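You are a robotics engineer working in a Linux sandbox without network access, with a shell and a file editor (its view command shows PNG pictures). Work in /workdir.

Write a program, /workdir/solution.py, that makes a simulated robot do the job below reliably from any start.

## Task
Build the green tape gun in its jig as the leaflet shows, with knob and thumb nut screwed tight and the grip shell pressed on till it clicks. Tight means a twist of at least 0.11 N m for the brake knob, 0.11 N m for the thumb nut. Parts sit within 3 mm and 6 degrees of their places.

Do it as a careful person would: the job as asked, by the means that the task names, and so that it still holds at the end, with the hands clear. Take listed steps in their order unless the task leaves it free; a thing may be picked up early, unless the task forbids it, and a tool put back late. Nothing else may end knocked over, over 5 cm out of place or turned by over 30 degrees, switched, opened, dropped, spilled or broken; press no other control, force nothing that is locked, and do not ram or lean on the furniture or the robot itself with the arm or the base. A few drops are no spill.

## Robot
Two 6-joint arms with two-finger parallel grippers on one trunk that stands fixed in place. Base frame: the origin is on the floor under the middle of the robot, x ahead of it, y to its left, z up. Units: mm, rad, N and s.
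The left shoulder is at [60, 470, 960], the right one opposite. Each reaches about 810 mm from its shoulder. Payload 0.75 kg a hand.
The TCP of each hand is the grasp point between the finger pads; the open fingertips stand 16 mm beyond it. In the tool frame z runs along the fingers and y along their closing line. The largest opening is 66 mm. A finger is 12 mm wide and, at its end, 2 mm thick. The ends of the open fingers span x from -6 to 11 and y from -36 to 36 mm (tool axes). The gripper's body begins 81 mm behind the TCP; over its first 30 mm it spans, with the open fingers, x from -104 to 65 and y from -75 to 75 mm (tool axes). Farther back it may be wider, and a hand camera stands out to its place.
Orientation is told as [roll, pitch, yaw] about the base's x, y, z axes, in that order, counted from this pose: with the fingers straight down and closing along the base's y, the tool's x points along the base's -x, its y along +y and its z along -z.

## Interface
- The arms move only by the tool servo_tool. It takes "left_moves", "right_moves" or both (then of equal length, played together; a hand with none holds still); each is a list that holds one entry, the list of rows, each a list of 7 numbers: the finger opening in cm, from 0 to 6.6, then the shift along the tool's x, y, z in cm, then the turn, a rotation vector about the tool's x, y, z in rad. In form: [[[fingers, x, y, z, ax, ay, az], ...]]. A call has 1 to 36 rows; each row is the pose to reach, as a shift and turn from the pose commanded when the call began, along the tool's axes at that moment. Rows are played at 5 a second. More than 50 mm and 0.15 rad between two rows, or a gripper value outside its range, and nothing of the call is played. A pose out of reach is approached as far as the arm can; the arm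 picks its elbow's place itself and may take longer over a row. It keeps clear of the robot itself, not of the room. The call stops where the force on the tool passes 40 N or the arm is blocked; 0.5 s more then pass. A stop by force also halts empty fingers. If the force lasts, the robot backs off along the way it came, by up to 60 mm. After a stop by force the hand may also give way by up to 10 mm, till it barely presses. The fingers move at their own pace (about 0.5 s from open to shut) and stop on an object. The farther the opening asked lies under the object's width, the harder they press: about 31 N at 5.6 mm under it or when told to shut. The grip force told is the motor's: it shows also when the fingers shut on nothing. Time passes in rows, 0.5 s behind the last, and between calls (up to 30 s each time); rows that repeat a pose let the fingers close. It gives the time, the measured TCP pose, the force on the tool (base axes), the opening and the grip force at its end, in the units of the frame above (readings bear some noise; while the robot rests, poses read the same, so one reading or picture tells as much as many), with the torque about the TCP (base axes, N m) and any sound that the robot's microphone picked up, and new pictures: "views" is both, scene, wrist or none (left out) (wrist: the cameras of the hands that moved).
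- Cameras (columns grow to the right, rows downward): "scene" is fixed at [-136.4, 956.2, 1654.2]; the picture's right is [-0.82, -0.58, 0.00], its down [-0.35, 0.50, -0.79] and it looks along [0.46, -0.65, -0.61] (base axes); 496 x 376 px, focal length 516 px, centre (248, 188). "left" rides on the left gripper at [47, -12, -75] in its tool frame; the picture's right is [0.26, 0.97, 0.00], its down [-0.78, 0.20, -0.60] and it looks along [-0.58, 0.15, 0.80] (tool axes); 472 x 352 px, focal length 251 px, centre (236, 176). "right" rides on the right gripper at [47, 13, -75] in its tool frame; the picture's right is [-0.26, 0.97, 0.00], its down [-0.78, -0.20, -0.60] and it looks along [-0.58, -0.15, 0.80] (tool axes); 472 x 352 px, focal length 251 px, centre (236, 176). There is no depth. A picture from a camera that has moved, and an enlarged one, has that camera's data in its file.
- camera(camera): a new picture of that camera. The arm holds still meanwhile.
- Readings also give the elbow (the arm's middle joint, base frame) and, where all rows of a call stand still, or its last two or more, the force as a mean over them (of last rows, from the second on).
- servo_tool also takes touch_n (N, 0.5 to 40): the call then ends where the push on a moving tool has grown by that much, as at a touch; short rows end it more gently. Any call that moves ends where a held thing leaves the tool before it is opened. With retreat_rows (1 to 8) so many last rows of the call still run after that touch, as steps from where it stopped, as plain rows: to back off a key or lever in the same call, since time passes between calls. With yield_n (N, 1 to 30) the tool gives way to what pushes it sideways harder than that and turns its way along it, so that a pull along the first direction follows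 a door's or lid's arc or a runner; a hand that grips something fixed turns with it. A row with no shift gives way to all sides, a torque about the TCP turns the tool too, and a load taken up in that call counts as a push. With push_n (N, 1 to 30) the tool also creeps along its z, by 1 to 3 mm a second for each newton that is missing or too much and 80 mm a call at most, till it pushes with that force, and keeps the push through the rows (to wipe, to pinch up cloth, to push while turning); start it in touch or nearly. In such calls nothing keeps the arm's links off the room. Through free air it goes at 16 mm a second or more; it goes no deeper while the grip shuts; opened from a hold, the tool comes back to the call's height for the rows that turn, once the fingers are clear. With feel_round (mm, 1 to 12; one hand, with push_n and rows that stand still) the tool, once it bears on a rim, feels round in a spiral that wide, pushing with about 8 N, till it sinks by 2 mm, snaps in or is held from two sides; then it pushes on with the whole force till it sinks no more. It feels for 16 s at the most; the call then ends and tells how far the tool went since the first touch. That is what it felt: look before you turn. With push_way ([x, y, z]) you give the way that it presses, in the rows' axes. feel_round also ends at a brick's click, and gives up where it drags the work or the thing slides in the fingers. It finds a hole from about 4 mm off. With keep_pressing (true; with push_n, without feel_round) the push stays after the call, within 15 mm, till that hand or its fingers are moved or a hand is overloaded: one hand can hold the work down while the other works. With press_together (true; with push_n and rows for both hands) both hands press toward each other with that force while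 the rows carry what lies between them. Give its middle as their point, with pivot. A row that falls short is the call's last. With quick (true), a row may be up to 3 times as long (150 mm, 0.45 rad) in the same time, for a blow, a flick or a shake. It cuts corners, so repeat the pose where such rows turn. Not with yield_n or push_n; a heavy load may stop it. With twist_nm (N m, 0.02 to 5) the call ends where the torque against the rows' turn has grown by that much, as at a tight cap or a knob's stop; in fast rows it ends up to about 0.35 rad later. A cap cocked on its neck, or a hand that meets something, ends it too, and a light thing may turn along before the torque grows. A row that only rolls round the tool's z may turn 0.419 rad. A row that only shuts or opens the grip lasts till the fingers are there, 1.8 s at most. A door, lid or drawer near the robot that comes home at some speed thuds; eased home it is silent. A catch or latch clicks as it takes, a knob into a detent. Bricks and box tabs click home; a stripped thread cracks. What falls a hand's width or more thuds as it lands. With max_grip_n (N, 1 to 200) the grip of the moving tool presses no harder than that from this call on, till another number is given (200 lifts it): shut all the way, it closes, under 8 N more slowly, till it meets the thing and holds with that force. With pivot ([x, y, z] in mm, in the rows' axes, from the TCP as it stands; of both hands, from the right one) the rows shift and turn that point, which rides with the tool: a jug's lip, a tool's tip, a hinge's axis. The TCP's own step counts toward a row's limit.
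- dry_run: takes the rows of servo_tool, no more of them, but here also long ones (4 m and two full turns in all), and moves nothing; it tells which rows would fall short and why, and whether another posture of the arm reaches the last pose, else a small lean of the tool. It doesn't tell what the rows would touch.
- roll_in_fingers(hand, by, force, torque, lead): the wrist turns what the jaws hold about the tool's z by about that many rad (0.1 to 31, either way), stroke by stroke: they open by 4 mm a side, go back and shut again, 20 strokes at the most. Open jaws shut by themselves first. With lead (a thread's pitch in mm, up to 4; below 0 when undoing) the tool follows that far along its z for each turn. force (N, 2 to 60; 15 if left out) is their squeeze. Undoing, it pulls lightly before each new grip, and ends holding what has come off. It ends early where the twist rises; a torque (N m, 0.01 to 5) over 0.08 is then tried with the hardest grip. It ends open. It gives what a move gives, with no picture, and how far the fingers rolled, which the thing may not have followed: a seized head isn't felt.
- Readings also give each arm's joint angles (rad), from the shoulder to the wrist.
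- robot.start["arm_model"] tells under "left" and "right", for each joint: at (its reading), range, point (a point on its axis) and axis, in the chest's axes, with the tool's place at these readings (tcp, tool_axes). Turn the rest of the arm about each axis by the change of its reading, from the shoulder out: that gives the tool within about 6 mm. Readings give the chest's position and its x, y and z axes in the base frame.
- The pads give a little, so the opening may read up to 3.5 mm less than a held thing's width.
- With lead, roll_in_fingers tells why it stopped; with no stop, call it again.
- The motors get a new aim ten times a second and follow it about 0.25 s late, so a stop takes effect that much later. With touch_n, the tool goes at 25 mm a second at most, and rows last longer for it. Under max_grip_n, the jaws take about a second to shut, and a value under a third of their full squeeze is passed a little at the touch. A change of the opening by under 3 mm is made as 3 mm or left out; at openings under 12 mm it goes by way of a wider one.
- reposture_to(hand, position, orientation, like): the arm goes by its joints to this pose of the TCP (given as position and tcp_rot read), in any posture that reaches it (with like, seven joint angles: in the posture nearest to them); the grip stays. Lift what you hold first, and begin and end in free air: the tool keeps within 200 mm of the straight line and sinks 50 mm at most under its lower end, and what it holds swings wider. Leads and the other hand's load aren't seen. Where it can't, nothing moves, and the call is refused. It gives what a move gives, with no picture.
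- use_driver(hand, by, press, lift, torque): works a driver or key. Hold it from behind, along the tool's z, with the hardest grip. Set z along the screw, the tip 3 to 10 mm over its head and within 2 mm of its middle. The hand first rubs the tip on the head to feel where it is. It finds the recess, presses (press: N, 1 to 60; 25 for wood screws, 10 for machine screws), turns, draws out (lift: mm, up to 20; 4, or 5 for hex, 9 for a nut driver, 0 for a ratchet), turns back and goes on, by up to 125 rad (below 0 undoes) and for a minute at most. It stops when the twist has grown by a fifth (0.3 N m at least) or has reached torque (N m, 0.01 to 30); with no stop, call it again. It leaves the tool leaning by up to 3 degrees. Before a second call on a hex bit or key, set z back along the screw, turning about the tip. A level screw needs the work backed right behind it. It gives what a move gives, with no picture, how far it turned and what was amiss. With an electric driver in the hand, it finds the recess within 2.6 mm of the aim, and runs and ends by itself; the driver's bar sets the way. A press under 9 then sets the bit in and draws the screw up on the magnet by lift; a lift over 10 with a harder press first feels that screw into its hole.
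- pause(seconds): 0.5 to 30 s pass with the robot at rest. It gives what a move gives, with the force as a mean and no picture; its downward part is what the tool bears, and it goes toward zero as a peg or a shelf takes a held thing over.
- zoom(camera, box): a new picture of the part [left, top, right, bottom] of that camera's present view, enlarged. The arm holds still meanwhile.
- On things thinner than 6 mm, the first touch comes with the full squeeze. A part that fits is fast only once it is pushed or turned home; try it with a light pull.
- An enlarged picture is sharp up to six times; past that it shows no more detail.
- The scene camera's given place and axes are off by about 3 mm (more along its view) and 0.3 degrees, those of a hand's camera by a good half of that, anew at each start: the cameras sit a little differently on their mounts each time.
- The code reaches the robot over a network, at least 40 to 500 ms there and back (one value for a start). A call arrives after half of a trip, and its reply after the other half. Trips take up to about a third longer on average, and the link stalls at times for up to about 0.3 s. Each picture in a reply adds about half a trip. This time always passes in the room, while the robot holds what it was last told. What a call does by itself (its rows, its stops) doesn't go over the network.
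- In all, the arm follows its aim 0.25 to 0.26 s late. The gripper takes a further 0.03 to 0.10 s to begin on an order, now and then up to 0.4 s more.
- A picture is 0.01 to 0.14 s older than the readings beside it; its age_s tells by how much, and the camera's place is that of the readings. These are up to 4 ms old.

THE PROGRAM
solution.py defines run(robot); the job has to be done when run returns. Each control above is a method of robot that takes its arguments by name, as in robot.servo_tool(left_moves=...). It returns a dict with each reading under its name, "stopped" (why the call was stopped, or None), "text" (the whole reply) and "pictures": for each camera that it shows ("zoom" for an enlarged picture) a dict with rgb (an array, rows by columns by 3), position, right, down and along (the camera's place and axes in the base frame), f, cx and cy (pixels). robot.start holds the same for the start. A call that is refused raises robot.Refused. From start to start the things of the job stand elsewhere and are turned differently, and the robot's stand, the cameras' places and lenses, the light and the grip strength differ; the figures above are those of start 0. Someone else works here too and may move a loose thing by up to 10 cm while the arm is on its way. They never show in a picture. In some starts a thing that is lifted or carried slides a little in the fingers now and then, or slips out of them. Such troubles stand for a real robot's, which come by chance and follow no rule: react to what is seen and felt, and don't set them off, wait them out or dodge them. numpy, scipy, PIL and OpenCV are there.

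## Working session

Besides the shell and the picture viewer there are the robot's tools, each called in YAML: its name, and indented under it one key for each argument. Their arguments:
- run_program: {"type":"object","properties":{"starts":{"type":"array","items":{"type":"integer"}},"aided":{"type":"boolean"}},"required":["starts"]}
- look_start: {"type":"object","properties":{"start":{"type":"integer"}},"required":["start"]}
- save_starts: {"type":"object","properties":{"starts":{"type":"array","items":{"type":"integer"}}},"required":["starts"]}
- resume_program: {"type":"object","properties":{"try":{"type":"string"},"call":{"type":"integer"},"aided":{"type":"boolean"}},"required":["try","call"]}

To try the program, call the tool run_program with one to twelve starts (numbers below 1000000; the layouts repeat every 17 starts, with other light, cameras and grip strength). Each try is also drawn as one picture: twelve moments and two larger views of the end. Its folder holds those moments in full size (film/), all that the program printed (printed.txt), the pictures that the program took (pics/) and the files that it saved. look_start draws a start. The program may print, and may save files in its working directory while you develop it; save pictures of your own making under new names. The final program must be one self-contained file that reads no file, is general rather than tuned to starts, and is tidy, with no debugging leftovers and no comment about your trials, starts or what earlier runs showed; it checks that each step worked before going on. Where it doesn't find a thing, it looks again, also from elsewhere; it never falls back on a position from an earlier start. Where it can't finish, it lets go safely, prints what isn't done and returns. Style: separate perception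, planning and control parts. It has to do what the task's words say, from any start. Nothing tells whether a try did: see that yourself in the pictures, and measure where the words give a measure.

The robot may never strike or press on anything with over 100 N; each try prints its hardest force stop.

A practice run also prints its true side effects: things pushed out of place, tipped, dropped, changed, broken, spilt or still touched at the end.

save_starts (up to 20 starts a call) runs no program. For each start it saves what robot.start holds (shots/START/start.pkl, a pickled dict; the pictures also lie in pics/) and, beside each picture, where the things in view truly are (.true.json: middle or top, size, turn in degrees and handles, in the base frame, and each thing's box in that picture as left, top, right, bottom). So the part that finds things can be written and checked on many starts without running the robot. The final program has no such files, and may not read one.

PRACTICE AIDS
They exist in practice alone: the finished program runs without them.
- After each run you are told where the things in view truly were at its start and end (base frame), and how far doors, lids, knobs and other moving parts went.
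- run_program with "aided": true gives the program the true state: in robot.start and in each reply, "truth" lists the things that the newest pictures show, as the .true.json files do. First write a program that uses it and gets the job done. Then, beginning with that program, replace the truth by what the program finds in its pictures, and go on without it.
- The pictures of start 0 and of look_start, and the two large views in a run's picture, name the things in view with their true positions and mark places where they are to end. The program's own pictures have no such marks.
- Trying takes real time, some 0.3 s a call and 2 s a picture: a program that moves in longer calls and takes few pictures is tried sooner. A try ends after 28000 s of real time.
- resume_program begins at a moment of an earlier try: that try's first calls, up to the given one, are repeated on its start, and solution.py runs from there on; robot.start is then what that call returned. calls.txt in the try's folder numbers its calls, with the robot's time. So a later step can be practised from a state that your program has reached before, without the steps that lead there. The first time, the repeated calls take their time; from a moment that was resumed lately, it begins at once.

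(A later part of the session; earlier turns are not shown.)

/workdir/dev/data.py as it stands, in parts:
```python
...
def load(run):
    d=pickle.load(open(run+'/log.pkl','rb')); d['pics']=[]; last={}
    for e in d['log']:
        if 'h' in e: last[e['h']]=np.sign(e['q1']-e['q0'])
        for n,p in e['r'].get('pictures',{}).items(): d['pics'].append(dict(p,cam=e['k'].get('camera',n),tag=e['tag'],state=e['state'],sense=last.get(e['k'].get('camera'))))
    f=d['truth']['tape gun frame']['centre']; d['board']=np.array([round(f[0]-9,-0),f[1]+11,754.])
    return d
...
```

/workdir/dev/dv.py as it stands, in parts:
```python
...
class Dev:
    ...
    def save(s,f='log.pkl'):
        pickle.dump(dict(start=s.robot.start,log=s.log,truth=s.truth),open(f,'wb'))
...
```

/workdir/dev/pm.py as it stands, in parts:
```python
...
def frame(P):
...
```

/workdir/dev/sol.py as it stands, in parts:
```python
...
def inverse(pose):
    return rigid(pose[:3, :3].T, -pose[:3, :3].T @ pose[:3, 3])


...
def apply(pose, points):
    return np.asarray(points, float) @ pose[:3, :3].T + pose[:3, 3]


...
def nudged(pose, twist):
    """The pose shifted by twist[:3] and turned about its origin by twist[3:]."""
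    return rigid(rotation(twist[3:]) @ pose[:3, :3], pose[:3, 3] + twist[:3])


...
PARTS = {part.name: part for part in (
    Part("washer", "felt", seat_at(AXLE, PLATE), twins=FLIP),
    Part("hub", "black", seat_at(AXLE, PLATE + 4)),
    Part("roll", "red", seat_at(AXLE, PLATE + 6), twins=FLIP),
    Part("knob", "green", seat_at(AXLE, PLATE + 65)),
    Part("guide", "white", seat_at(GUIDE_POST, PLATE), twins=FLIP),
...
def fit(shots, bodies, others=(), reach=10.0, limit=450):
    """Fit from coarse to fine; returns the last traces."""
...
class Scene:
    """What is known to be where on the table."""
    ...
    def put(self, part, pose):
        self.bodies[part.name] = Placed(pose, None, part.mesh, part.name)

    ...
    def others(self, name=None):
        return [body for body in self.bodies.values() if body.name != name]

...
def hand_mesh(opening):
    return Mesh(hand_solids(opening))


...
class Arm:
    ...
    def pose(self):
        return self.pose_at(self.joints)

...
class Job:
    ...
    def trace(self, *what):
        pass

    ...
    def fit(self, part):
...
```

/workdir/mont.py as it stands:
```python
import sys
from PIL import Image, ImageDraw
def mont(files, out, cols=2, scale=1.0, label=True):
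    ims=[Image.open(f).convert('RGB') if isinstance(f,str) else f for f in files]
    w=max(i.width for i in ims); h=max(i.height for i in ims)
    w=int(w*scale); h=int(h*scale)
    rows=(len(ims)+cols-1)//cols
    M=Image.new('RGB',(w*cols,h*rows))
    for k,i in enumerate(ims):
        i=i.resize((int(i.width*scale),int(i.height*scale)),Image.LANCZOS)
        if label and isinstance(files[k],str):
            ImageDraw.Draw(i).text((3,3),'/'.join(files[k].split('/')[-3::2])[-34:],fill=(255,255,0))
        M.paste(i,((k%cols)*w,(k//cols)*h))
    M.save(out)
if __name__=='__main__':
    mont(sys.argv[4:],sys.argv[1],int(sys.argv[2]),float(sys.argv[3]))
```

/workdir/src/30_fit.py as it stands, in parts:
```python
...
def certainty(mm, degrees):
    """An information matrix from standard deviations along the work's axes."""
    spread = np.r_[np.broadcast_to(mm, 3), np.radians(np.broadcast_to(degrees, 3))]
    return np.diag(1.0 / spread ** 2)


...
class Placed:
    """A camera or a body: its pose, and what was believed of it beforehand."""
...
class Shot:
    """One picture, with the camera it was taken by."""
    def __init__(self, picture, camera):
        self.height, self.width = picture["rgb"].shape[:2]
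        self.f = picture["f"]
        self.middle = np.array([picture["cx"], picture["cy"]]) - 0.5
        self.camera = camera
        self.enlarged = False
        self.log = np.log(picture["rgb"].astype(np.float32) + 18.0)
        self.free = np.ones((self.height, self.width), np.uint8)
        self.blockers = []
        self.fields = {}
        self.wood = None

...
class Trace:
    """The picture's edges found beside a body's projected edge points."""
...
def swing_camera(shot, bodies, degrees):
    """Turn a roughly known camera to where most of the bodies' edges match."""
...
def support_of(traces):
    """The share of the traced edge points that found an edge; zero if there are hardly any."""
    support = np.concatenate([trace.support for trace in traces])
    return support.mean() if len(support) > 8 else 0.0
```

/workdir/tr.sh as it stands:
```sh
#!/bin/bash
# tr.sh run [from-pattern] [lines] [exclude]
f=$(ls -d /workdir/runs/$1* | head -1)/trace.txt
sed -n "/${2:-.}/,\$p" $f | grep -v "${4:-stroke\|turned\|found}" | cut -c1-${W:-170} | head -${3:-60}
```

View /tmp/m.png

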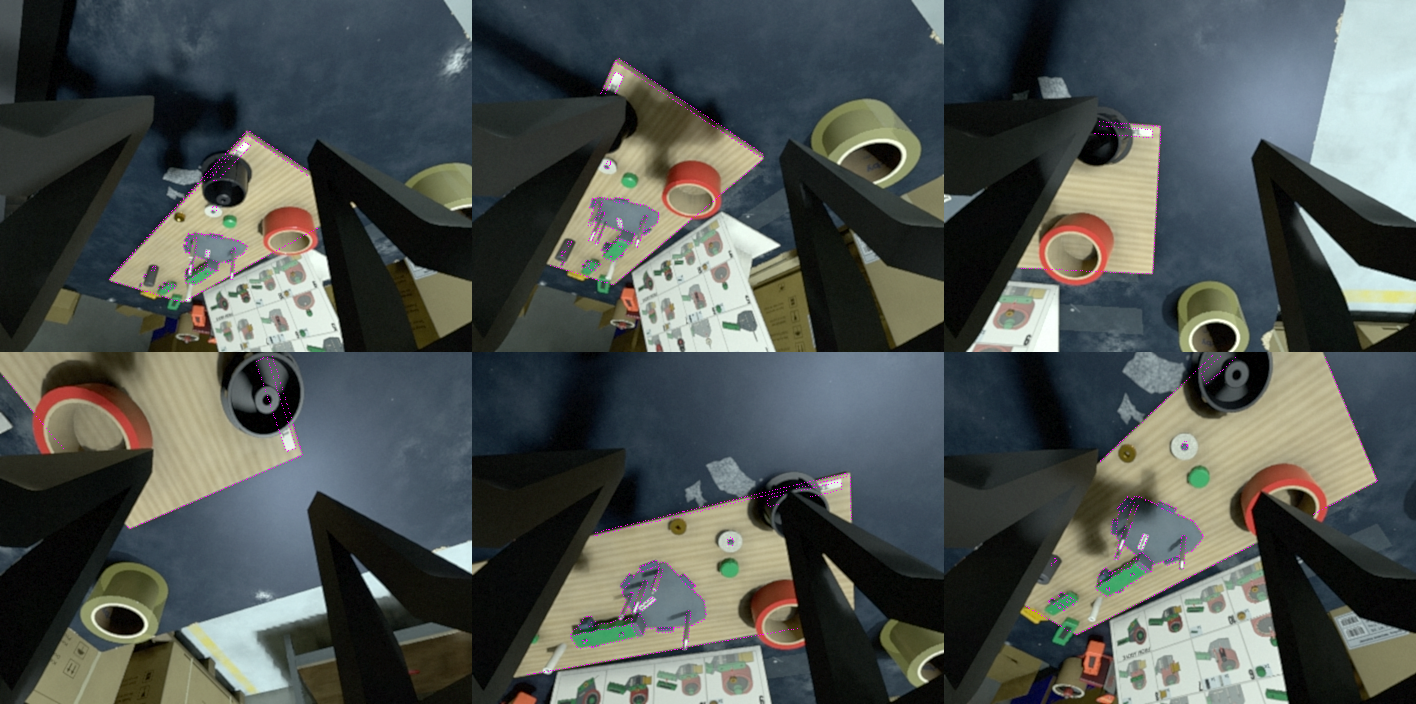

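```bash
cd /workdir; for r in 2 6 13; do awk '/^\[/{t=$2} /^== check/{printf "%s@%s(%s,cpu%s) ",$3,t,$5,$7}' runs/022_start$r/trace.txt | tr -d ']'; echo; done; W=135 ./tr.sh 022_start2 'checkpoint washer' 175 'found\|stroke\|turned\|shut \|pushed\|lower [a-z]* 0' | sed 's/tilt/t/; s/  */ /g'
```

```text
washer@55s(28,cpu44) hub@188s(79,cpu50) roll@293s(125,cpu59) knob@374s(170,cpu66) guide@775s(281,cpu79) rubber@873s(333,cpu94) wiper@994s(401,cpu101) cheek@1247s(520,cpu126) nut@1425s(603,cpu145) shell@1757s(698,cpu160) 
washer@53s(28,cpu45) hub@148s(69,cpu51) roll@235s(113,cpu60) knob@332s(154,cpu66) guide@770s(288,cpu76) rubber@851s(332,cpu88) wiper@941s(388,cpu98) cheek@1061s(451,cpu109) nut@1196s(511,cpu123) shell@1593s(626,cpu137) 
washer@46s(28,cpu44) hub@136s(73,cpu53) roll@233s(131,cpu61) knob@308s(177,cpu67) guide@743s(322,cpu77) rubber@814s(366,cpu91) wiper@978s(452,cpu104) cheek@1081s(516,cpu114) nut@1178s(570,cpu127) shell@1544s(681,cpu140) 
== checkpoint washer call 28 cpu 44
[31 91s] lying washer v1 sup 0.76 sc 8.7 [-74.9 176.7 11.2] t 1 ([-75, 175, 11], 0, -90) n2
[39 106s] at grasp washer left [ 2.7 -1.2 2.1]
[44 112s] held washer v2 sup 0.72 sc 4.9 [-77.7 175.6 50.4] t 3 ([-78, 175, 51], 3, -83) n2 in [ 0.1 0.2 12.3] w 33.3
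[44 112s] move washer left seat
[52 130s] held washer v3 sup 0.72 sc 4.3 [44. 76.1 82.5] t 1 ([43, 76, 83], 1, -11) n4 in [ 0.4 0.1 11.8] w 33.3
[52 130s] line up washer [ 1.1 -0.2 2.5] 0.7
[59 138s] held washer v4 sup 0.71 sc 4.0 [46.1 75.8 78.7] t 1 ([45, 76, 78], 0, -12) n4 in [ 0.6 -0.2 12.3] w 33.3
 <60 servo_tool> the left tool went since the first touch: [0.3, 2.1, -0.1]
[63 164s] held washer v5 sup 0.77 sc 3.6 [46.7 76.2 11.7] t 1 ([46, 76, 12], 1, -11) n3 in [-0.3 0.1 12.1] w 33.4
[79 188s] seated washer v6 sup 0.71 sc 5.2 [45.4 76.3 4.9] t 1 ([45, 76, 5], 0, -9) n4
== checkpoint hub call 79 cpu 50
[83 207s] lying hub v7 sup 0.72 sc 9.6 [-167.9 215.7 24.9] t 11 ([-168, 214, 24], 11, 95) n1
[85 212s] at grasp hub left [-0.4 -1. 1.6]
[89 217s] held hub v8 sup 0.75 sc 6.0 [-167.8 216.1 65.7] t 11 ([-167, 214, 65], 11, 95) n1 in [14. 0.1 28.4] w 21.1
[89 217s] move hub left seat
[97 240s] held hub v9 sup 0.69 sc 7.4 [ 44.4 76.7 110.6] t 1 ([44, 76, 109], 0, -150) n3 in [14.4 0.2 28.5] w 21.1
[97 240s] line up hub [ 1.3 -0.7 2.9] 0.7
[105 253s] held hub v10 sup 0.69 sc 7.4 [ 46.8 75.8 106.7] t 0 ([46, 75, 106], 1, -150) n3 in [14.4 0.3 28.4] w 21.1
 <106 servo_tool> the left tool went since the first touch: [0.2, 0.9, -56.9]
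[109 266s] held hub v11 sup 0.68 sc 5.7 [46.6 76.2 37.9] t 1 ([46, 75, 38], 1, -151) n3 in [15. 0.3 27.8] w 21.1
[125 293s] seated hub v12 sup 0.66 sc 6.7 [46. 75.9 37.7] t 0 ([46, 75, 37], 0, -151) n3
== checkpoint roll call 125 cpu 59
[129 310s] lying roll v13 sup 0.79 sc 8.3 [ 82.2 320.6 24.4] t 0 ([82, 321, 24], 0, 81) n1
[132 317s] at grasp roll left [-0.9 0.6 -0.9]
[136 321s] held roll v14 sup 0.80 sc 5.6 [ 84.2 320.2 62.7] t 1 ([84, 321, 62], 0, 84) n1 in [ 8.6 -44.4 25.3] w 12.4
[136 321s] move roll left seat
[143 337s] held roll v15 sup 0.76 sc 7.4 [ 43.2 76.5 101. ] t 1 ([43, 76, 101], 1, 72) n3 in [ 8.5 -44.6 26.1] w 12.4
[143 337s] line up roll [ 3.1 -0.7 6. ] 1.3
[148 343s] held roll v16 sup 0.74 sc 6.7 [ 46.4 76.1 108.9] t 0 ([46, 76, 108], 0, 72) n3 in [ 8.9 -44.8 26.3] w 12.4
[148 343s] line up roll [-0.8 -0. -1.9] 0.4
[156 356s] held roll v17 sup 0.77 sc 7.8 [45.4 74.8 98.7] t 0 ([45, 75, 99], 0, 72) n3 in [ 8.5 -44.5 25.9] w 12.4
[170 374s] seated roll v18 sup 0.81 sc 9.3 [46.3 75.9 33.9] t 0 ([46, 76, 34], 0, 71) n4
== checkpoint knob call 170 cpu 66
[175 394s] lying knob v19 sup 0.78 sc 6.4 [ 85.1 225.8 9.1] t 4 ([85, 225, 8], 0, -121) n2
[179 406s] lying knob v20 sup 0.78 sc 9.1 [ 84.2 225.8 8. ] t 0 ([85, 225, 8], 0, -121) n2
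[181 411s] at grasp knob left [-0.5 -0.7 -0.2]
[186 416s] held knob v21 sup 0.80 sc 7.1 [ 85.3 225.5 46.5] t 0 ([86, 225, 47], 0, -120) n2 in [ 2.5 -0.1 11.6] w 29.1
[186 416s] move knob left seat
[194 434s] held knob v22 sup 0.76 sc 6.6 [44.5 75.8 85.9] t 1 ([44, 75, 85], 1, -88) n4 in [ 3.2 -0.1 13.3] w 29.0
[194 434s] line up knob [1.1 0.4 5.1] 1.1
[202 445s] held knob v23 sup 0.43 sc 4.3 [46.3 76.5 85.2] t 0 ([46, 75, 83], 1, -88) n4 in [ 3.4 0.1 12.4] w 29.0
 <203 servo_tool> the left tool went since the first touch: [0.4, 0.0, -0.9]
[207 466s] held knob v24 sup 0.76 sc 6.4 [45.8 75.9 82.8] t 0 ([46, 76, 82], 0, -89) n4 in [ 3.3 -0.1 12. ] w 29.0
[216 476s] seated knob v25 sup 0.75 sc 8.1 [45.7 76. 82.9] t 1 ([46, 76, 82], 0, -89) n4
[281 775s] seated knob v26 sup 0.76 sc 7.4 [45.8 75.3 76.4] t 0 ([45, 75, 76], 0, -76) n4
== checkpoint guide call 281 cpu 79
[286 800s] lying guide v27 sup 0.70 sc 4.6 [ -62.1 -192.4 25. ] t 1 ([-64, -192, 26], 0, -17) n2
[295 817s] at grasp guide right [2.3 1.7 1.1]
[300 823s] held guide v28 sup 0.63 sc 1.9 [ -60.7 -194.8 65.4] t 3 ([-64, -194, 67], 1, -19) n2 in [ 8.9 0. 23.6] w 13.0
[300 823s] move guide right seat
[308 840s] held guide v29 sup 0.67 sc 3.0 [-21.1 -8.3 90.4] t 2 ([-22, -9, 90], 2, 48) n4 in [ 9.9 -0.2 20.4] w 13.0
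[308 840s] line up guide [5.1 2.5 1.8] 1.5
[313 845s] held guide v30 sup 0.66 sc 3.3 [-15.7 -4.6 95.6] t 1 ([-16, -5, 95], 1, 49) n4 in [ 9.8 -0.3 20.5] w 13.0
[313 845s] line up guide [-0.3 -0.7 -3.3] 0.6
[319 852s] held guide v31 sup 0.70 sc 2.9 [-17.1 -5. 81.6] t 0 ([-18, -6, 81], 1, 49) n4 in [10.2 -0.3 20.4] w 13.0
[333 873s] seated guide v32 sup 0.75 sc 3.6 [-15.6 -4.7 28.7] t 0 ([-15, -6, 29], 0, 50) n4
== checkpoint rubber call 333 cpu 94
[338 891s] lying rubber v33 sup 0.74 sc 10.2 [ -17.3 -164.2 24.8] t 0 ([-18, -164, 26], 0, -117) n2
[348 911s] at grasp rubber right [ 0.1 0.3 -0.3]
[353 916s] held rubber v34 sup 0.73 sc 6.5 [ -19. -164.9 64.2] t 0 ([-19, -165, 64], 0, -117) n2 in [10.5 -0.2 21. ] w 29.1
[353 916s] move rubber right seat
[361 936s] held rubber v35 sup 0.79 sc 7.5 [-34.5 25.6 102.8] t 1 ([-34, 24, 102], 0, -11) n4 in [10.5 -0.4 21.1] w 29.1
[361 936s] line up rubber [2. 0.6 2.3] 0.6
[370 949s] held rubber v36 sup 0.78 sc 7.6 [-32.1 27.3 98.2] t 0 ([-32, 26, 98], 1, -11) n4 in [10.5 -0.3 21.2] w 29.1
[375 960s] lower rubber 3 [-0.6 1.8 8.1] [1.4 2.1 2.4]
[376 962s] lower rubber 6 [-0.8 0.7 3.2] [0.4 1. 4. ]
[381 969s] lower rubber 3 [-0.4 1.1 4.8] [4.1 4. 3.5]
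[382 971s] lower rubber 6 [-1.1 -0.1 0.1] [1.2 2.1 2.8]
[386 977s] lower rubber 3 [-0.8 0.3 3.6] [4.5 4.9 5.4]
[387 979s] lower rubber 6 [-1. -0.9 -1.8] [4.5 5.8 3.3]
[391 984s] lower rubber 3 [-0.5 -0.1 2. ] [1.1 3.3 3. ]
[401 994s] seated rubber v37 sup 0.73 sc 6.4 [-32.4 25.5 28.8] t 0 ([-32, 25, 29], 0, -9) n4
== checkpoint wiper call 401 cpu 101
[405 1010s] lying wiper v38 sup 0.84 sc 10.2 [ 27.5 -385.9 -7.6] t 91 ([28, -386, -9], 90, -5) n2
[410 1020s] at grasp wiper right [0.2 0. 0.5]
[415 1025s] held wiper v39 sup 0.71 sc 8.2 [ 28.9 -386.2 30.2] t 91 ([28, -387, 30], 90, -5) n2 in [20.7 0.3 19.7] w 51.3
[415 1025s] move wiper right hand over
[421 1043s] offered wiper v40 sup 0.82 sc 4.2 [-40.1 24.9 180.9] t 69 ([-40, 24, 180], 111, -69) n2 in [20.7 0.3 19.7] w 51.3
[438 1080s] at grasp wiper left [ 3.5 3.1 -0. ]
[447 1097s] held wiper v41 sup 0.77 sc 7.6 [-41.1 11.7 198.1] t 68 ([-42, 12, 198], 111, -27) n2 in [16.3 -0.1 -0.2] w 51.2
!! wiper: the other hand could not take it over
[447 1097s] move wiper right hand over
[453 1128s] offered wiper v42 sup 0.77 sc 2.9 [-25. -10.2 190.1] t 170 ([-25, -10, 191], 10, 98) n2 in [16.3 -0.1 -0.2] w 51.2
[455 1134s] at grasp wiper left [-0.1 -0.7 -1.1]
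[463 1140s] held wiper v43 sup 0.69 sc 3.2 [-24.9 -9.7 192.3] t 170 ([-24, -10, 192], 10, 98) n4 in [27.6 -0.3 6.3] w 13.5
[465 1152s] move wiper left set down
[468 1168s] held wiper v44 sup 0.48 sc -0.3 [-109.1 257.3 28.5] t 166 ([-107, 247, 26], 2, -89) n1 in [ 7.4 -2.7 28.4] w 12.1
[475 1182s] lying wiper v45 sup 0.71 sc 4.1 [-107. 245.1 17.6] t 2 ([-109, 249, 25], 3, -86) n2
[478 1187s] lying wiper v46 sup 0.74 sc 6.0 [-107.6 247.8 20.7] t 1 ([-109, 249, 25], 3, -86) n2
[480 1192s] at grasp wiper left [-1.1 0.4 0.6]
[485 1197s] held wiper v47 sup 0.73 sc 5.6 [-104.5 246.6 61.5] t 3 ([-106, 249, 65], 5, -86) n2 in [24.4 0.7 18.2] w 13.4
[485 1197s] move wiper left seat
[492 1213s] held wiper v48 sup 0.76 sc 4.5 [-62. 76.3 93.5] t 2 ([-63, 76, 93], 2, -62) n3 in [26.4 -0. 13.7] w 13.4
[492 1213s] line up wiper [ 3.4 -2.4 -2. ] 2.0
[496 1216s] held wiper v49 sup 0.74 sc 4.3 [-57.6 73.2 94.8] t 1 ([-58, 72, 94], 1, -62) n3 in [26.7 -0. 13.3] w 13.4
[496 1216s] line up wiper [-0.9 0.2 -2.9] 0.9
[501 1222s] held wiper v50 sup 0.74 sc 4.2 [-58.2 73.4 81.9] t 1 ([-59, 73, 81], 0, -62) n3 in [26.4 0.1 13.5] w 13.4
[505 1230s] lower wiper 3 [ 0.5 -0.3 2.5] [ 1.5 -2.4 4.5]
[509 1236s] lower wiper 3 [ 1.4 -2. 9. ] [-1.6 0.8 5.2]
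[510 1238s] lower wiper 6 [ 1. -1.7 8. ] [-0.3 1.3 7.7]
[511 1240s] lower wiper 9 [ 0.3 -0.9 4.7] [0.9 0.4 8.4]
[520 1247s] seated wiper v51 sup 0.72 sc 4.2 [-57.3 73.4 29.3] t 1 ([-58, 73, 29], 0, -63) n4
== checkpoint cheek call 520 cpu 126
[525 1271s] lying cheek v52 sup 0.83 sc 7.4 [ 25.5 -255.3 11.3] t 2 ([24, -255, 11], 0, -90) n2
[530 1282s] at grasp cheek right [-0.4 -0.3 -0.3]
!! cheek: the fingers missed it
[538 1302s] lying cheek v53 sup 0.82 sc 8.1 [ 25.7 -255.3 11.8] t 1 ([24, -255, 11], 0, -90) n2
[548 1322s] at grasp cheek right [-0.2 1.5 0.5]
[552 1326s] held cheek v54 sup 0.80 sc 6.1 [ 27. -254.2 51.9] t 2 ([26, -255, 52], 0, -90) n1 in [ 4.9 -0. 11.2] w 27.4
[552 1326s] move cheek right hand over
[558 1346s] offered cheek v55 sup 0.67 sc 4.6 [-29.7 76.6 182.1] t 109 ([-29, 76, 180], 108, -177) n2 in [ 4.9 -0. 11.2] w 27.3
[570 1372s] at grasp cheek left [ 0. -0.2 0.3]
[578 1378s] held cheek v56 sup 0.73 sc 4.2 [-29. 77.8 181.8] t 108 ([-30, 76, 182], 108, -178) n4 in [-20.3 1. 18.9] w 27.2
[579 1387s] move cheek left seat
[585 1403s] held cheek v57 sup 0.78 sc 5.7 [-33.8 25.4 79.3] t 179 ([-35, 25, 79], 180, 118) n3 in [-20.1 0.4 19.9] w 27.2
[585 1403s] line up cheek [0.8 0.4 3.6] 0.6
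[593 1413s] held cheek v58 sup 0.76 sc 5.3 [-32.2 25.1 76. ] t 180 ([-33, 24, 76], 179, 118) n4 in [-20.3 0.5 19.8] w 27.2
[603 1425s] seated cheek v59 sup 0.77 sc 6.7 [-32.5 25.8 58.4] t 179 ([-33, 25, 58], 180, 118) n4
== checkpoint nut call 603 cpu 145
[607 1442s] lying nut v60 sup 0.75 sc 7.7 [-104.9 14.1 5. ] t 1 ([-106, 14, 6], 0, 11) n2
[609 1448s] at grasp nut left [ 1.6 0.1 -0.6]
[614 1453s] held nut v61 sup 0.74 sc 4.5 [-105.3 13.3 42.5] t 1 ([-107, 13, 43], 1, 10) n2 in [ 2.3 0.3 13.8] w 23.1
[614 1453s] move nut left seat
[622 1470s] held nut v62 sup 0.70 sc 4.6 [-34. 26.8 81.9] t 1 ([-35, 27, 82], 0, -39) n4 in [ 3.3 -0.2 12.9] w 23.1
[622 1470s] line up nut [ 1.2 -0.9 3.5] 0.7
[630 1482s] held nut v63 sup 0.68 sc 4.1 [-32.9 25.5 78.2] t 0 ([-34, 25, 78], 0, -39) n4 in [ 3.2 -0. 12.3] w 23.1
[639 1493s] seated nut v64 sup 0.73 sc 6.5 [-32.4 25.6 74.2] t 0 ([-33, 25, 74], 0, -41) n4
[698 1757s] seated nut v65 sup 0.72 sc 6.5 [-32.8 25.9 68. ] t 1 ([-34, 26, 68], 0, -38) n4
== checkpoint shell call 698 cpu 160
[703 1778s] lying shell v66 sup 0.82 sc 7.2 [ 95.8 -255.8 5.9] t 6 ([95, -255, 7], 0, -90) n2
[712 1795s] at grasp shell right [-3.3 -1.4 -1.5]
[716 1800s] held shell v67 sup 0.83 sc 5.9 [ 98.8 -255. 43.9] t 4 ([97, -254, 45], 1, -88) n1 in [33.9 -0.6 20.8] w 32.8
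[716 1800s] move shell right seat
[722 1812s] held shell v68 sup 0.65 sc 5.0 [ 40.4 -72.8 40. ] t 2 ([39, -72, 40], 3, -89) n3 in [34.5 -0.5 21. ] w 32.8
[722 1812s] line up shell [-0. -0.5 5.1] 2.5
[729 1823s] held shell v69 sup 0.67 sc 5.5 [ 41. -74.8 46.4] t 1 ([39, -75, 46], 1, -91) n3 in [35. -0.4 19.9] w 32.7
[729 1823s] line up shell [-1.1 1.4 -1.3] 0.8
[737 1835s] held shell v70 sup 0.66 sc 5.4 [ 39.5 -73.1 37.4] t 1 ([39, -73, 37], 1, -91) n3 in [34.8 -0.2 20.8] w 32.7
[740 1843s] lower shell 3 [-1. 0.2 2.7] [-6.1 -3. 4.6]
[749 1850s] seated shell v71 sup 0.58 sc 6.1 [ 40.9 -73. 36.5] t 1 ([39, -72, 37], 0, -91) n4
[756 1879s] touch shell [2.2 3.2 6.8] [1.1 1.3 1. ]
 <760 servo_tool> heard: snap
[771 1907s] touch shell [2.7 2.7 5.4] [0.2 1.2 1.2]
 <779 servo_tool> stops so far: 1, the hardest at 42 N stopped in row 5 (right hand): the force on the tool passed its limit at 42 N 
[787 1945s] touch shell [3.3 1.7 5.7] [ 2.2 1. -0.9]
 <795 servo_tool> stops so far: 2, the hardest at 42 N stopped in row 5 (right hand): the force on the tool passed its limit at 42 N 
[804 1972s] seated shell v72 sup 0.67 sc 6.7 [ 40.9 -73.3 35.2] t 2 ([39, -73, 36], 0, -91) n4
!! LEFT [] calls 806 cpu 171
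```

```bash
cd /workdir; cat > odd.py <<'E'
#!/usr/bin/env python3
"""anomalies in the traces of a run: odd.py 022 [level]"""
import sys,glob,re,numpy as np
lvl=float(sys.argv[2]) if len(sys.argv)>2 else 1
num=lambda s:[float(x) for x in re.findall(r'-?\d+\.?\d*',s)]
for f in sorted(glob.glob(f'/workdir/runs/{sys.argv[1]}*/trace.txt')):
    print('#####',f.split('/')[-2]); times=[]; t=0
    for l in open(f):
        l=re.sub(r'\s+',' ',l.strip()).replace('[ ','[').replace('tilt','t'); show=False
        m=re.match(r'\[(\d+) (\d+)s\] (.*)',l)
        if l.startswith('=='): times.append(f"{l.split()[2][:3]}{t}/{l.split()[4]}"); continue
        if not m: show='heard: snap' not in l; l=l[:120]
        else:
            t=int(m[2]); b=m[3]
            v=re.match(r'\w+ \w+ v\d+ sup (\S+) sc (\S+) \[(.*?)\] t (\d+) (\(\[(.*?)\], (-?\d+))?',b)
            if v:
                show=float(v[1])<0.66-0.06*lvl
                if v[6]: show|=np.linalg.norm(np.subtract(num(v[3]),num(v[6])))>1.6+1.2*lvl
            elif b.startswith('at grasp'): show=np.linalg.norm(num(b.split('[')[1]))>2+lvl
            elif b.startswith('shut'): w=num(b); show=abs(w[0]-w[1])>2
            elif b.startswith('move'): show=not b.endswith('seat')
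            elif b.startswith('lower'): show=num(b)[0]>=9
            elif b.startswith('unregistered'): show=True
        if show: print(l[:135])
    print(' '.join(times),t)
E
chmod +x odd.py; ./odd.py 022_start6; ./odd.py 022_start13 | head -24; grep -E 'shut (cheek|wiper)' runs/022_start2/trace.txt; grep -E 'stroke|turned' runs/022_start6/trace.txt | cut -c1-100 | sed -n '1,4p;44,64p;96,120p'
```

```text
##### 022_start6
<94 servo_tool> the left tool went since the first touch: [-0.3, -0.4, -56.5] stopped in row 6 (left hand): it sank and 
[97 210s] held hub v10 sup 0.58 sc 4.5 [45.9 75.7 38. ] t 1 ([46, 75, 38], 1, -104) n3 in [19.8 -0. 27.6] w 21.1
<138 servo_tool> the left tool went since the first touch: [-1.0, 1.4, -1.3]
[308 818s] held guide v26 sup 0.57 sc 3.4 [-17.9 -6.6 92.7] t 2 ([-17, -7, 92], 2, 157) n4 in [11.4 -0.1 24.7] w 13.1
[314 825s] held guide v27 sup 0.59 sc 3.5 [-15.6 -5.9 85.1] t 0 ([-15, -7, 84], 0, 157) n4 in [11.5 -0.2 24.7] w 13.1
[403 974s] move wiper right hand over
[466 1101s] move cheek right hand over
<497 servo_tool> the left tool went since the first touch: [-1.5, 1.3, -0.5]
[515 1212s] lying nut v50 sup 0.75 sc 7.4 [-94.4 -288.1 3.7] t 0 ([-95, -286, 6], 0, 136) n2
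[533 1247s] held nut v52 sup 0.58 sc 3.6 [-32. 23.3 83.8] t 1 ([-34, 22, 83], 0, -113) n4 in [4.3 -0.3 15.7] w 23.1
<541 servo_tool> the right tool went since the first touch: [1.1, 1.4, -3.8]
[664 1670s] lower shell 9 [-0.2 -0.5 0.2] [5.8 2.7 11.1]
<692 servo_tool> stops so far: 1, the hardest at 44 N stopped in row 5 (right hand): the force on the tool passed its li
<707 servo_tool> stops so far: 2, the hardest at 45 N stopped in row 5 (right hand): the force on the tool passed its li
<724 servo_tool> stops so far: 3, the hardest at 45 N stopped in row 5 (right hand): the force on the tool passed its li
[733 1794s] seated shell v63 sup 0.53 sc 5.9 [42.8 -73. 34.3] t 5 ([42, -73, 36], 0, -90) n4
!! LEFT [] calls 735 cpu 148
was53/28 hub148/69 rol235/113 kno332/154 gui770/288 rub851/332 wip941/388 che1061/451 nut1196/511 she1593/626 1794
##### 022_start13
[39 92s] held washer v2 sup 0.66 sc 3.0 [-74.5 177.5 47.9] t 0 ([-77, 176, 49], 0, -89) n2 in [2.7 0.3 12.7] w 33.3
<213 servo_tool> the left tool went since the first touch: [0.0, -0.1, -1.9]
[380 843s] at grasp rubber right [4.8 0.7 3.2]
[385 848s] move rubber right hand over
<432 servo_tool> the left tool went since the first touch: [-1.2, 2.0, -0.2]
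[456 994s] lying wiper v38 sup 0.73 sc 6.7 [-9.9 -252.5 7.5] t 89 ([-11, -256, 9], 90, -127) n2
[464 1004s] held wiper v39 sup 0.77 sc 5.5 [-7.8 -249.8 46.7] t 89 ([-10, -257, 49], 90, -127) n2 in [-15.7 0.8 26.5] w 51.4
[464 1004s] move wiper right hand over
[469 1018s] offered wiper v40 sup 0.75 sc 5.5 [-87.9 71.2 187.7] t 21 ([-91, 72, 188], 163, -43) n2 in [-15.7 0.8 26.5] w 51.4
[478 1028s] held wiper v41 sup 0.69 sc 3.2 [-91.7 72.4 188.8] t 19 ([-90, 70, 189], 161, -43) n3 in [16.9 0.3 -8.6] w 13.7
[528 1110s] move cheek right hand over
[545 1137s] held cheek v49 sup 0.71 sc 4.1 [-82.9 128.8 186.8] t 89 ([-81, 126, 187], 89, -40) n4 in [-16.3 1.3 22.2] w 27.0
<598 servo_tool> the right tool went since the first touch: [2.4, 2.6, -4.9] stopped in row 6 (right hand): it sank and 
[602 1246s] held nut v57 sup 0.44 sc 2.6 [-31.9 25.9 74.1] t 1 ([-33, 24, 74], 0, -149) n4 in [5.1 -0.3 10.9] w 22.9
[612 1255s] seated nut v58 sup 0.58 sc 5.4 [-32.7 25.4 74. ] t 0 ([-33, 24, 74], 0, -148) n4
[686 1557s] lying shell v60 sup 0.71 sc 6.2 [113. -318.6 7.4] t 1 ([111, -325, 7], 0, -110) n2
[688 1561s] lying shell v61 sup 0.75 sc 5.4 [113.1 -319.7 7.8] t 4 ([111, -325, 7], 0, -110) n1
[694 1569s] held shell v62 sup 0.53 sc 0.8 [115.6 -317.8 44.8] t 6 ([111, -327, 45], 1, -110) n1 in [-0.1 -1. 14.8] w 32.6
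[722 1607s] lower shell 9 [0.3 0.8 3.2] [0.3 1. 12.8]
[730 1613s] seated shell v66 sup 0.56 sc 4.2 [41.2 -72.6 36.8] t 1 ([40, -74, 37], 0, -91) n3
[779 1698s] seated shell v67 sup 0.33 sc -1.5 [42.7 -72.5 32.6] t 5 ([37, -76, 36], 0, -94) n3
!! shell: not seen on its post
[810 1773s] lying shell v68 sup 0.79 sc 9.1 [21.2 -77.5 35.3] t 3 ([37, -76, 36], 0, -94) n2
[412 1023s] shut wiper 51.3 51.5
[440 1083s] shut wiper 0.0 13.8
[457 1137s] shut wiper 13.5 13.8
[482 1195s] shut wiper 13.4 13.8
[532 1284s] shut cheek 39.9 28
[550 1324s] shut cheek 27.4 28
[572 1374s] shut cheek 27.2 28
[200 418s] stroke knob [ 1.   0.7 -1.2] 0 0.0
[201 425s] turned knob 64.7 29.1 [-7.   3.1  0.5]
[204 432s] stroke knob [0.6 0.3 0.8] 0 64.7
[205 437s] turned knob 65.2 29.1 [-6.1  2.5 -1.4]
[245 632s] turned knob 64.8 29.1 [-6.8  3.1  1.2]
[246 635s] stroke knob [0.6 0.4 0.2] 0 1429.0
[247 642s] turned knob 64.9 29.1 [-7.1  3.6  0.4]
[248 646s] stroke knob [0.7 0.5 0.3] 0 1493.9
[249 652s] turned knob 65.0 29.2 [-5.9  3.6  1.2]
[250 656s] stroke knob [-0.  -0.4 -0.3] 0 1558.9
[251 661s] turned knob 64.8 29.1 [-9.8  7.5  2.8]
[252 664s] stroke knob [ 0.8  0.4 -0.5] 0 1623.7
[253 670s] turned knob 64.8 28.9 [-7.7  3.8  0.9]
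[254 674s] stroke knob [ 0.3  0.5 -0.6] 0 1688.5
[255 680s] turned knob 64.6 29.0 [-7.   3.3  2.1]
[256 684s] stroke knob [-0.8  0.8 -0.6] 0 1753.2
[257 690s] turned knob 64.7 29.1 [-7.8  4.2  1.5]
[258 693s] stroke knob [ 0.1 -0.3 -0.7] 0 1817.9
[259 700s] turned knob 64.8 29.1 [-11.7   7.2   3.7]
[260 703s] stroke knob [1. 1. 0.] 0 1882.7
[261 710s] turned knob 64.8 29.2 [-6.8  3.3  0.4]
[262 713s] stroke knob [ 0.6 -0.  -1.1] 0 1947.5
[263 719s] turned knob 64.8 29.0 [-8.   5.1  1.6]
[264 722s] stroke knob [ 0.8  0.3 -0.8] 0 2012.3
[265 728s] turned knob 64.8 28.9 [-6.9  3.2 -0.5]
[587 1457s] turned nut 105.5 23.1 [-5.2 -6.8  2.5]
[588 1461s] stroke nut [ 0.3  0.5 -0.5] 0 1370.1
[589 1469s] turned nut 105.6 23.1 [-5.4 -8.1  1.1]
[590 1473s] stroke nut [-0.3  1.2  0.3] 0 1475.8
[591 1482s] turned nut 105.2 23.1 [-2.8 -5.2  0.8]
[592 1486s] stroke nut [-0.5  1.2  0.1] 0 1581.0
[593 1494s] turned nut 105.1 23.1 [-3.1 -4.8  0.6]
[594 1498s] stroke nut [-0.6  0.5 -0.8] 0 1686.1
[595 1507s] turned nut 105.3 23.1 [-6.6 -8.6  3. ]
[596 1511s] stroke nut [-0.8  1.2  0.4] 0 1791.3
[597 1518s] turned nut 105.6 23.1 [-4.5 -8.6  1.7]
[598 1522s] stroke nut [-0.4  0.8 -0.5] 0 1897.0
[599 1531s] turned nut 105.2 23.1 [-4.5 -5.6 -0.3]
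[600 1535s] stroke nut [-0.3  1.6 -0. ] 0 2002.2
[601 1543s] turned nut 105.6 23.1 [-4.9 -8.   2. ]
[602 1547s] stroke nut [ 0.4  0.8 -0.6] 0 2107.7
[603 1556s] turned nut 105.2 23.1 [-4.9 -7.8  0.1]
[604 1560s] stroke nut [-0.3  0.6  0.3] 0 2212.9
[605 1562s] turned nut 2.1 23.1 [-6.9 -4.8 -1.7] stopped in row 4 (right hand): the torque grew by t
[608 1566s] stroke nut [ 0.4  0.1 -0.6] 1 2215.1
[609 1567s] turned nut 2.0 22.8 [-3.7 -1.3 -3.2] stopped in row 4 (right hand): the torque grew by t
[612 1571s] stroke nut [-0.7  1.1 -0.3] 2 2217.1
[613 1573s] turned nut 8.5 22.8 [-1.9  0.  -2.4] stopped in row 6 (right hand): the torque grew by t
```

```bash
cd /workdir/dev; cat > dumps.py <<'E'
from data import *
def load_dump(f):
    d=pickle.load(open(f,'rb')); part=PARTS[d['name']]; S=Scene(); S.frame.pose=d['others']['frame']; S.frame.expected=np.eye(4)
    for n,p in d['others'].items():
        if n in PARTS: S.put(PARTS[n],p)
    shots=[]
    for e in d['shots']:
        if not e['enlarged']: cam=Placed(e['camera'])
        s=Shot(e,cam); s.enlarged=e['enlarged']; s.wood=e['wood']; s.free=np.unpackbits(e['free'])[:s.width*s.height].reshape(s.height,s.width)
        s.blockers=[Placed(p,None,hand_mesh(min(a,b) if len(shots)>0 and not(len(shots)==1 and s.enlarged) else max(a,b)),'hand') for p,a,b in e['blockers']]
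        shots.append(s)
    return d,part,S,shots
def by_camera(shots):
    out=[]
    for s in shots:
        if s.enlarged: out[-1].append(s)
        else: out.append([s])
    return out
E
cat > g1.py <<'E'
from dumps import *
rng=np.random.default_rng(0); F=sorted(glob.glob('/workdir/runs/022_*/v*.pkl'))[::3]
def plain(shots,S,reach=8):
    t=fit(shots[:1],S.fixed,S.others(),reach); return t
def swung(shots,S,deg=3.2,reach=8):
    swing_camera(shots[0],S.fixed,deg); return fit(shots[:1],S.fixed,S.others(),reach)
V={'plain8':plain,'plain16':lambda a,b:plain(a,b,16),'swing':swung,'swing12':lambda a,b:swung(a,b,3.2,12)}
R=[];T={k:0 for k in V}
for f in F:
    d,part,S,shots=load_dump(f)
    for own in by_camera(shots):
        cam=own[0].camera; ref=cam.pose.copy(); own[0].blockers.append(Placed(d['pose'],None,part.mesh)); S.frame.prior=None
        tr=[Trace(own[0],b,S.others(),3) for b in S.fixed]; s0=support_of(tr); n=sum(len(t.ids) for t in tr)
        start=nudged(ref,np.r_[rng.normal(0,3.5,3),np.radians(rng.normal(0,.9,3))]); row=[s0,n]
        for k,v in V.items():
            cam.pose=start.copy(); cam.expected=start.copy(); cam.prior=certainty(3,.8); t=time.process_time(); tr=v(own,S); T[k]+=time.process_time()-t
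            pt=apply(d['pose'],part.mesh.centre); e=np.linalg.norm(apply(cam.pose@inverse(ref),pt)-pt); row+=[support_of(tr),e]
        R.append(row)
R=np.array(R); np.save('/tmp/g1.npy',R); print(len(R),'ref support pct',np.percentile(R[:,0],[2,10,25,50,90]).round(2).tolist(),'n',np.percentile(R[:,1],[2,10,50]))
for i,k in enumerate(V):
    s,e=R[:,2+2*i],R[:,3+2*i]; bad=s<R[:,0]-.05
    print(k,f'bad {bad.mean():.2f} err>2 {(e>2).mean():.2f} t {T[k]/len(R):.2f}','sup of bad',np.percentile(s[bad],[10,50,90]).round(2).tolist() if bad.any() else '')
for c in ((0,2),(1,2),(1,3),(0,1,2,3)):
    s=R[:,[2+2*i for i in c]]; e=R[:,[3+2*i for i in c]][np.arange(len(R)),s.argmax(1)]; print(c,(s.max(1)<R[:,0]-.05).mean().round(3).tolist(),(e>2).mean().round(3).tolist())
E
OMP_NUM_THREADS=1 python3 g1.py
```

```text
119 ref support pct [0.0, 0.72, 0.77, 0.81, 0.84] n [  0.   84.4 197. ]
plain8 bad 0.49 err>2 0.61 t 0.04 sup of bad [0.42, 0.55, 0.68]
plain16 bad 0.24 err>2 0.40 t 0.06 sup of bad [0.46, 0.58, 0.72]
swing bad 0.14 err>2 0.32 t 0.09 sup of bad [0.47, 0.61, 0.76]
swing12 bad 0.11 err>2 0.29 t 0.06 sup of bad [0.34, 0.58, 0.78]
(0, 2) 0.126 0.294
(1, 2) 0.076 0.277
(1, 3) 0.067 0.286
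(0, 1, 2, 3) 0.067 0.269
```

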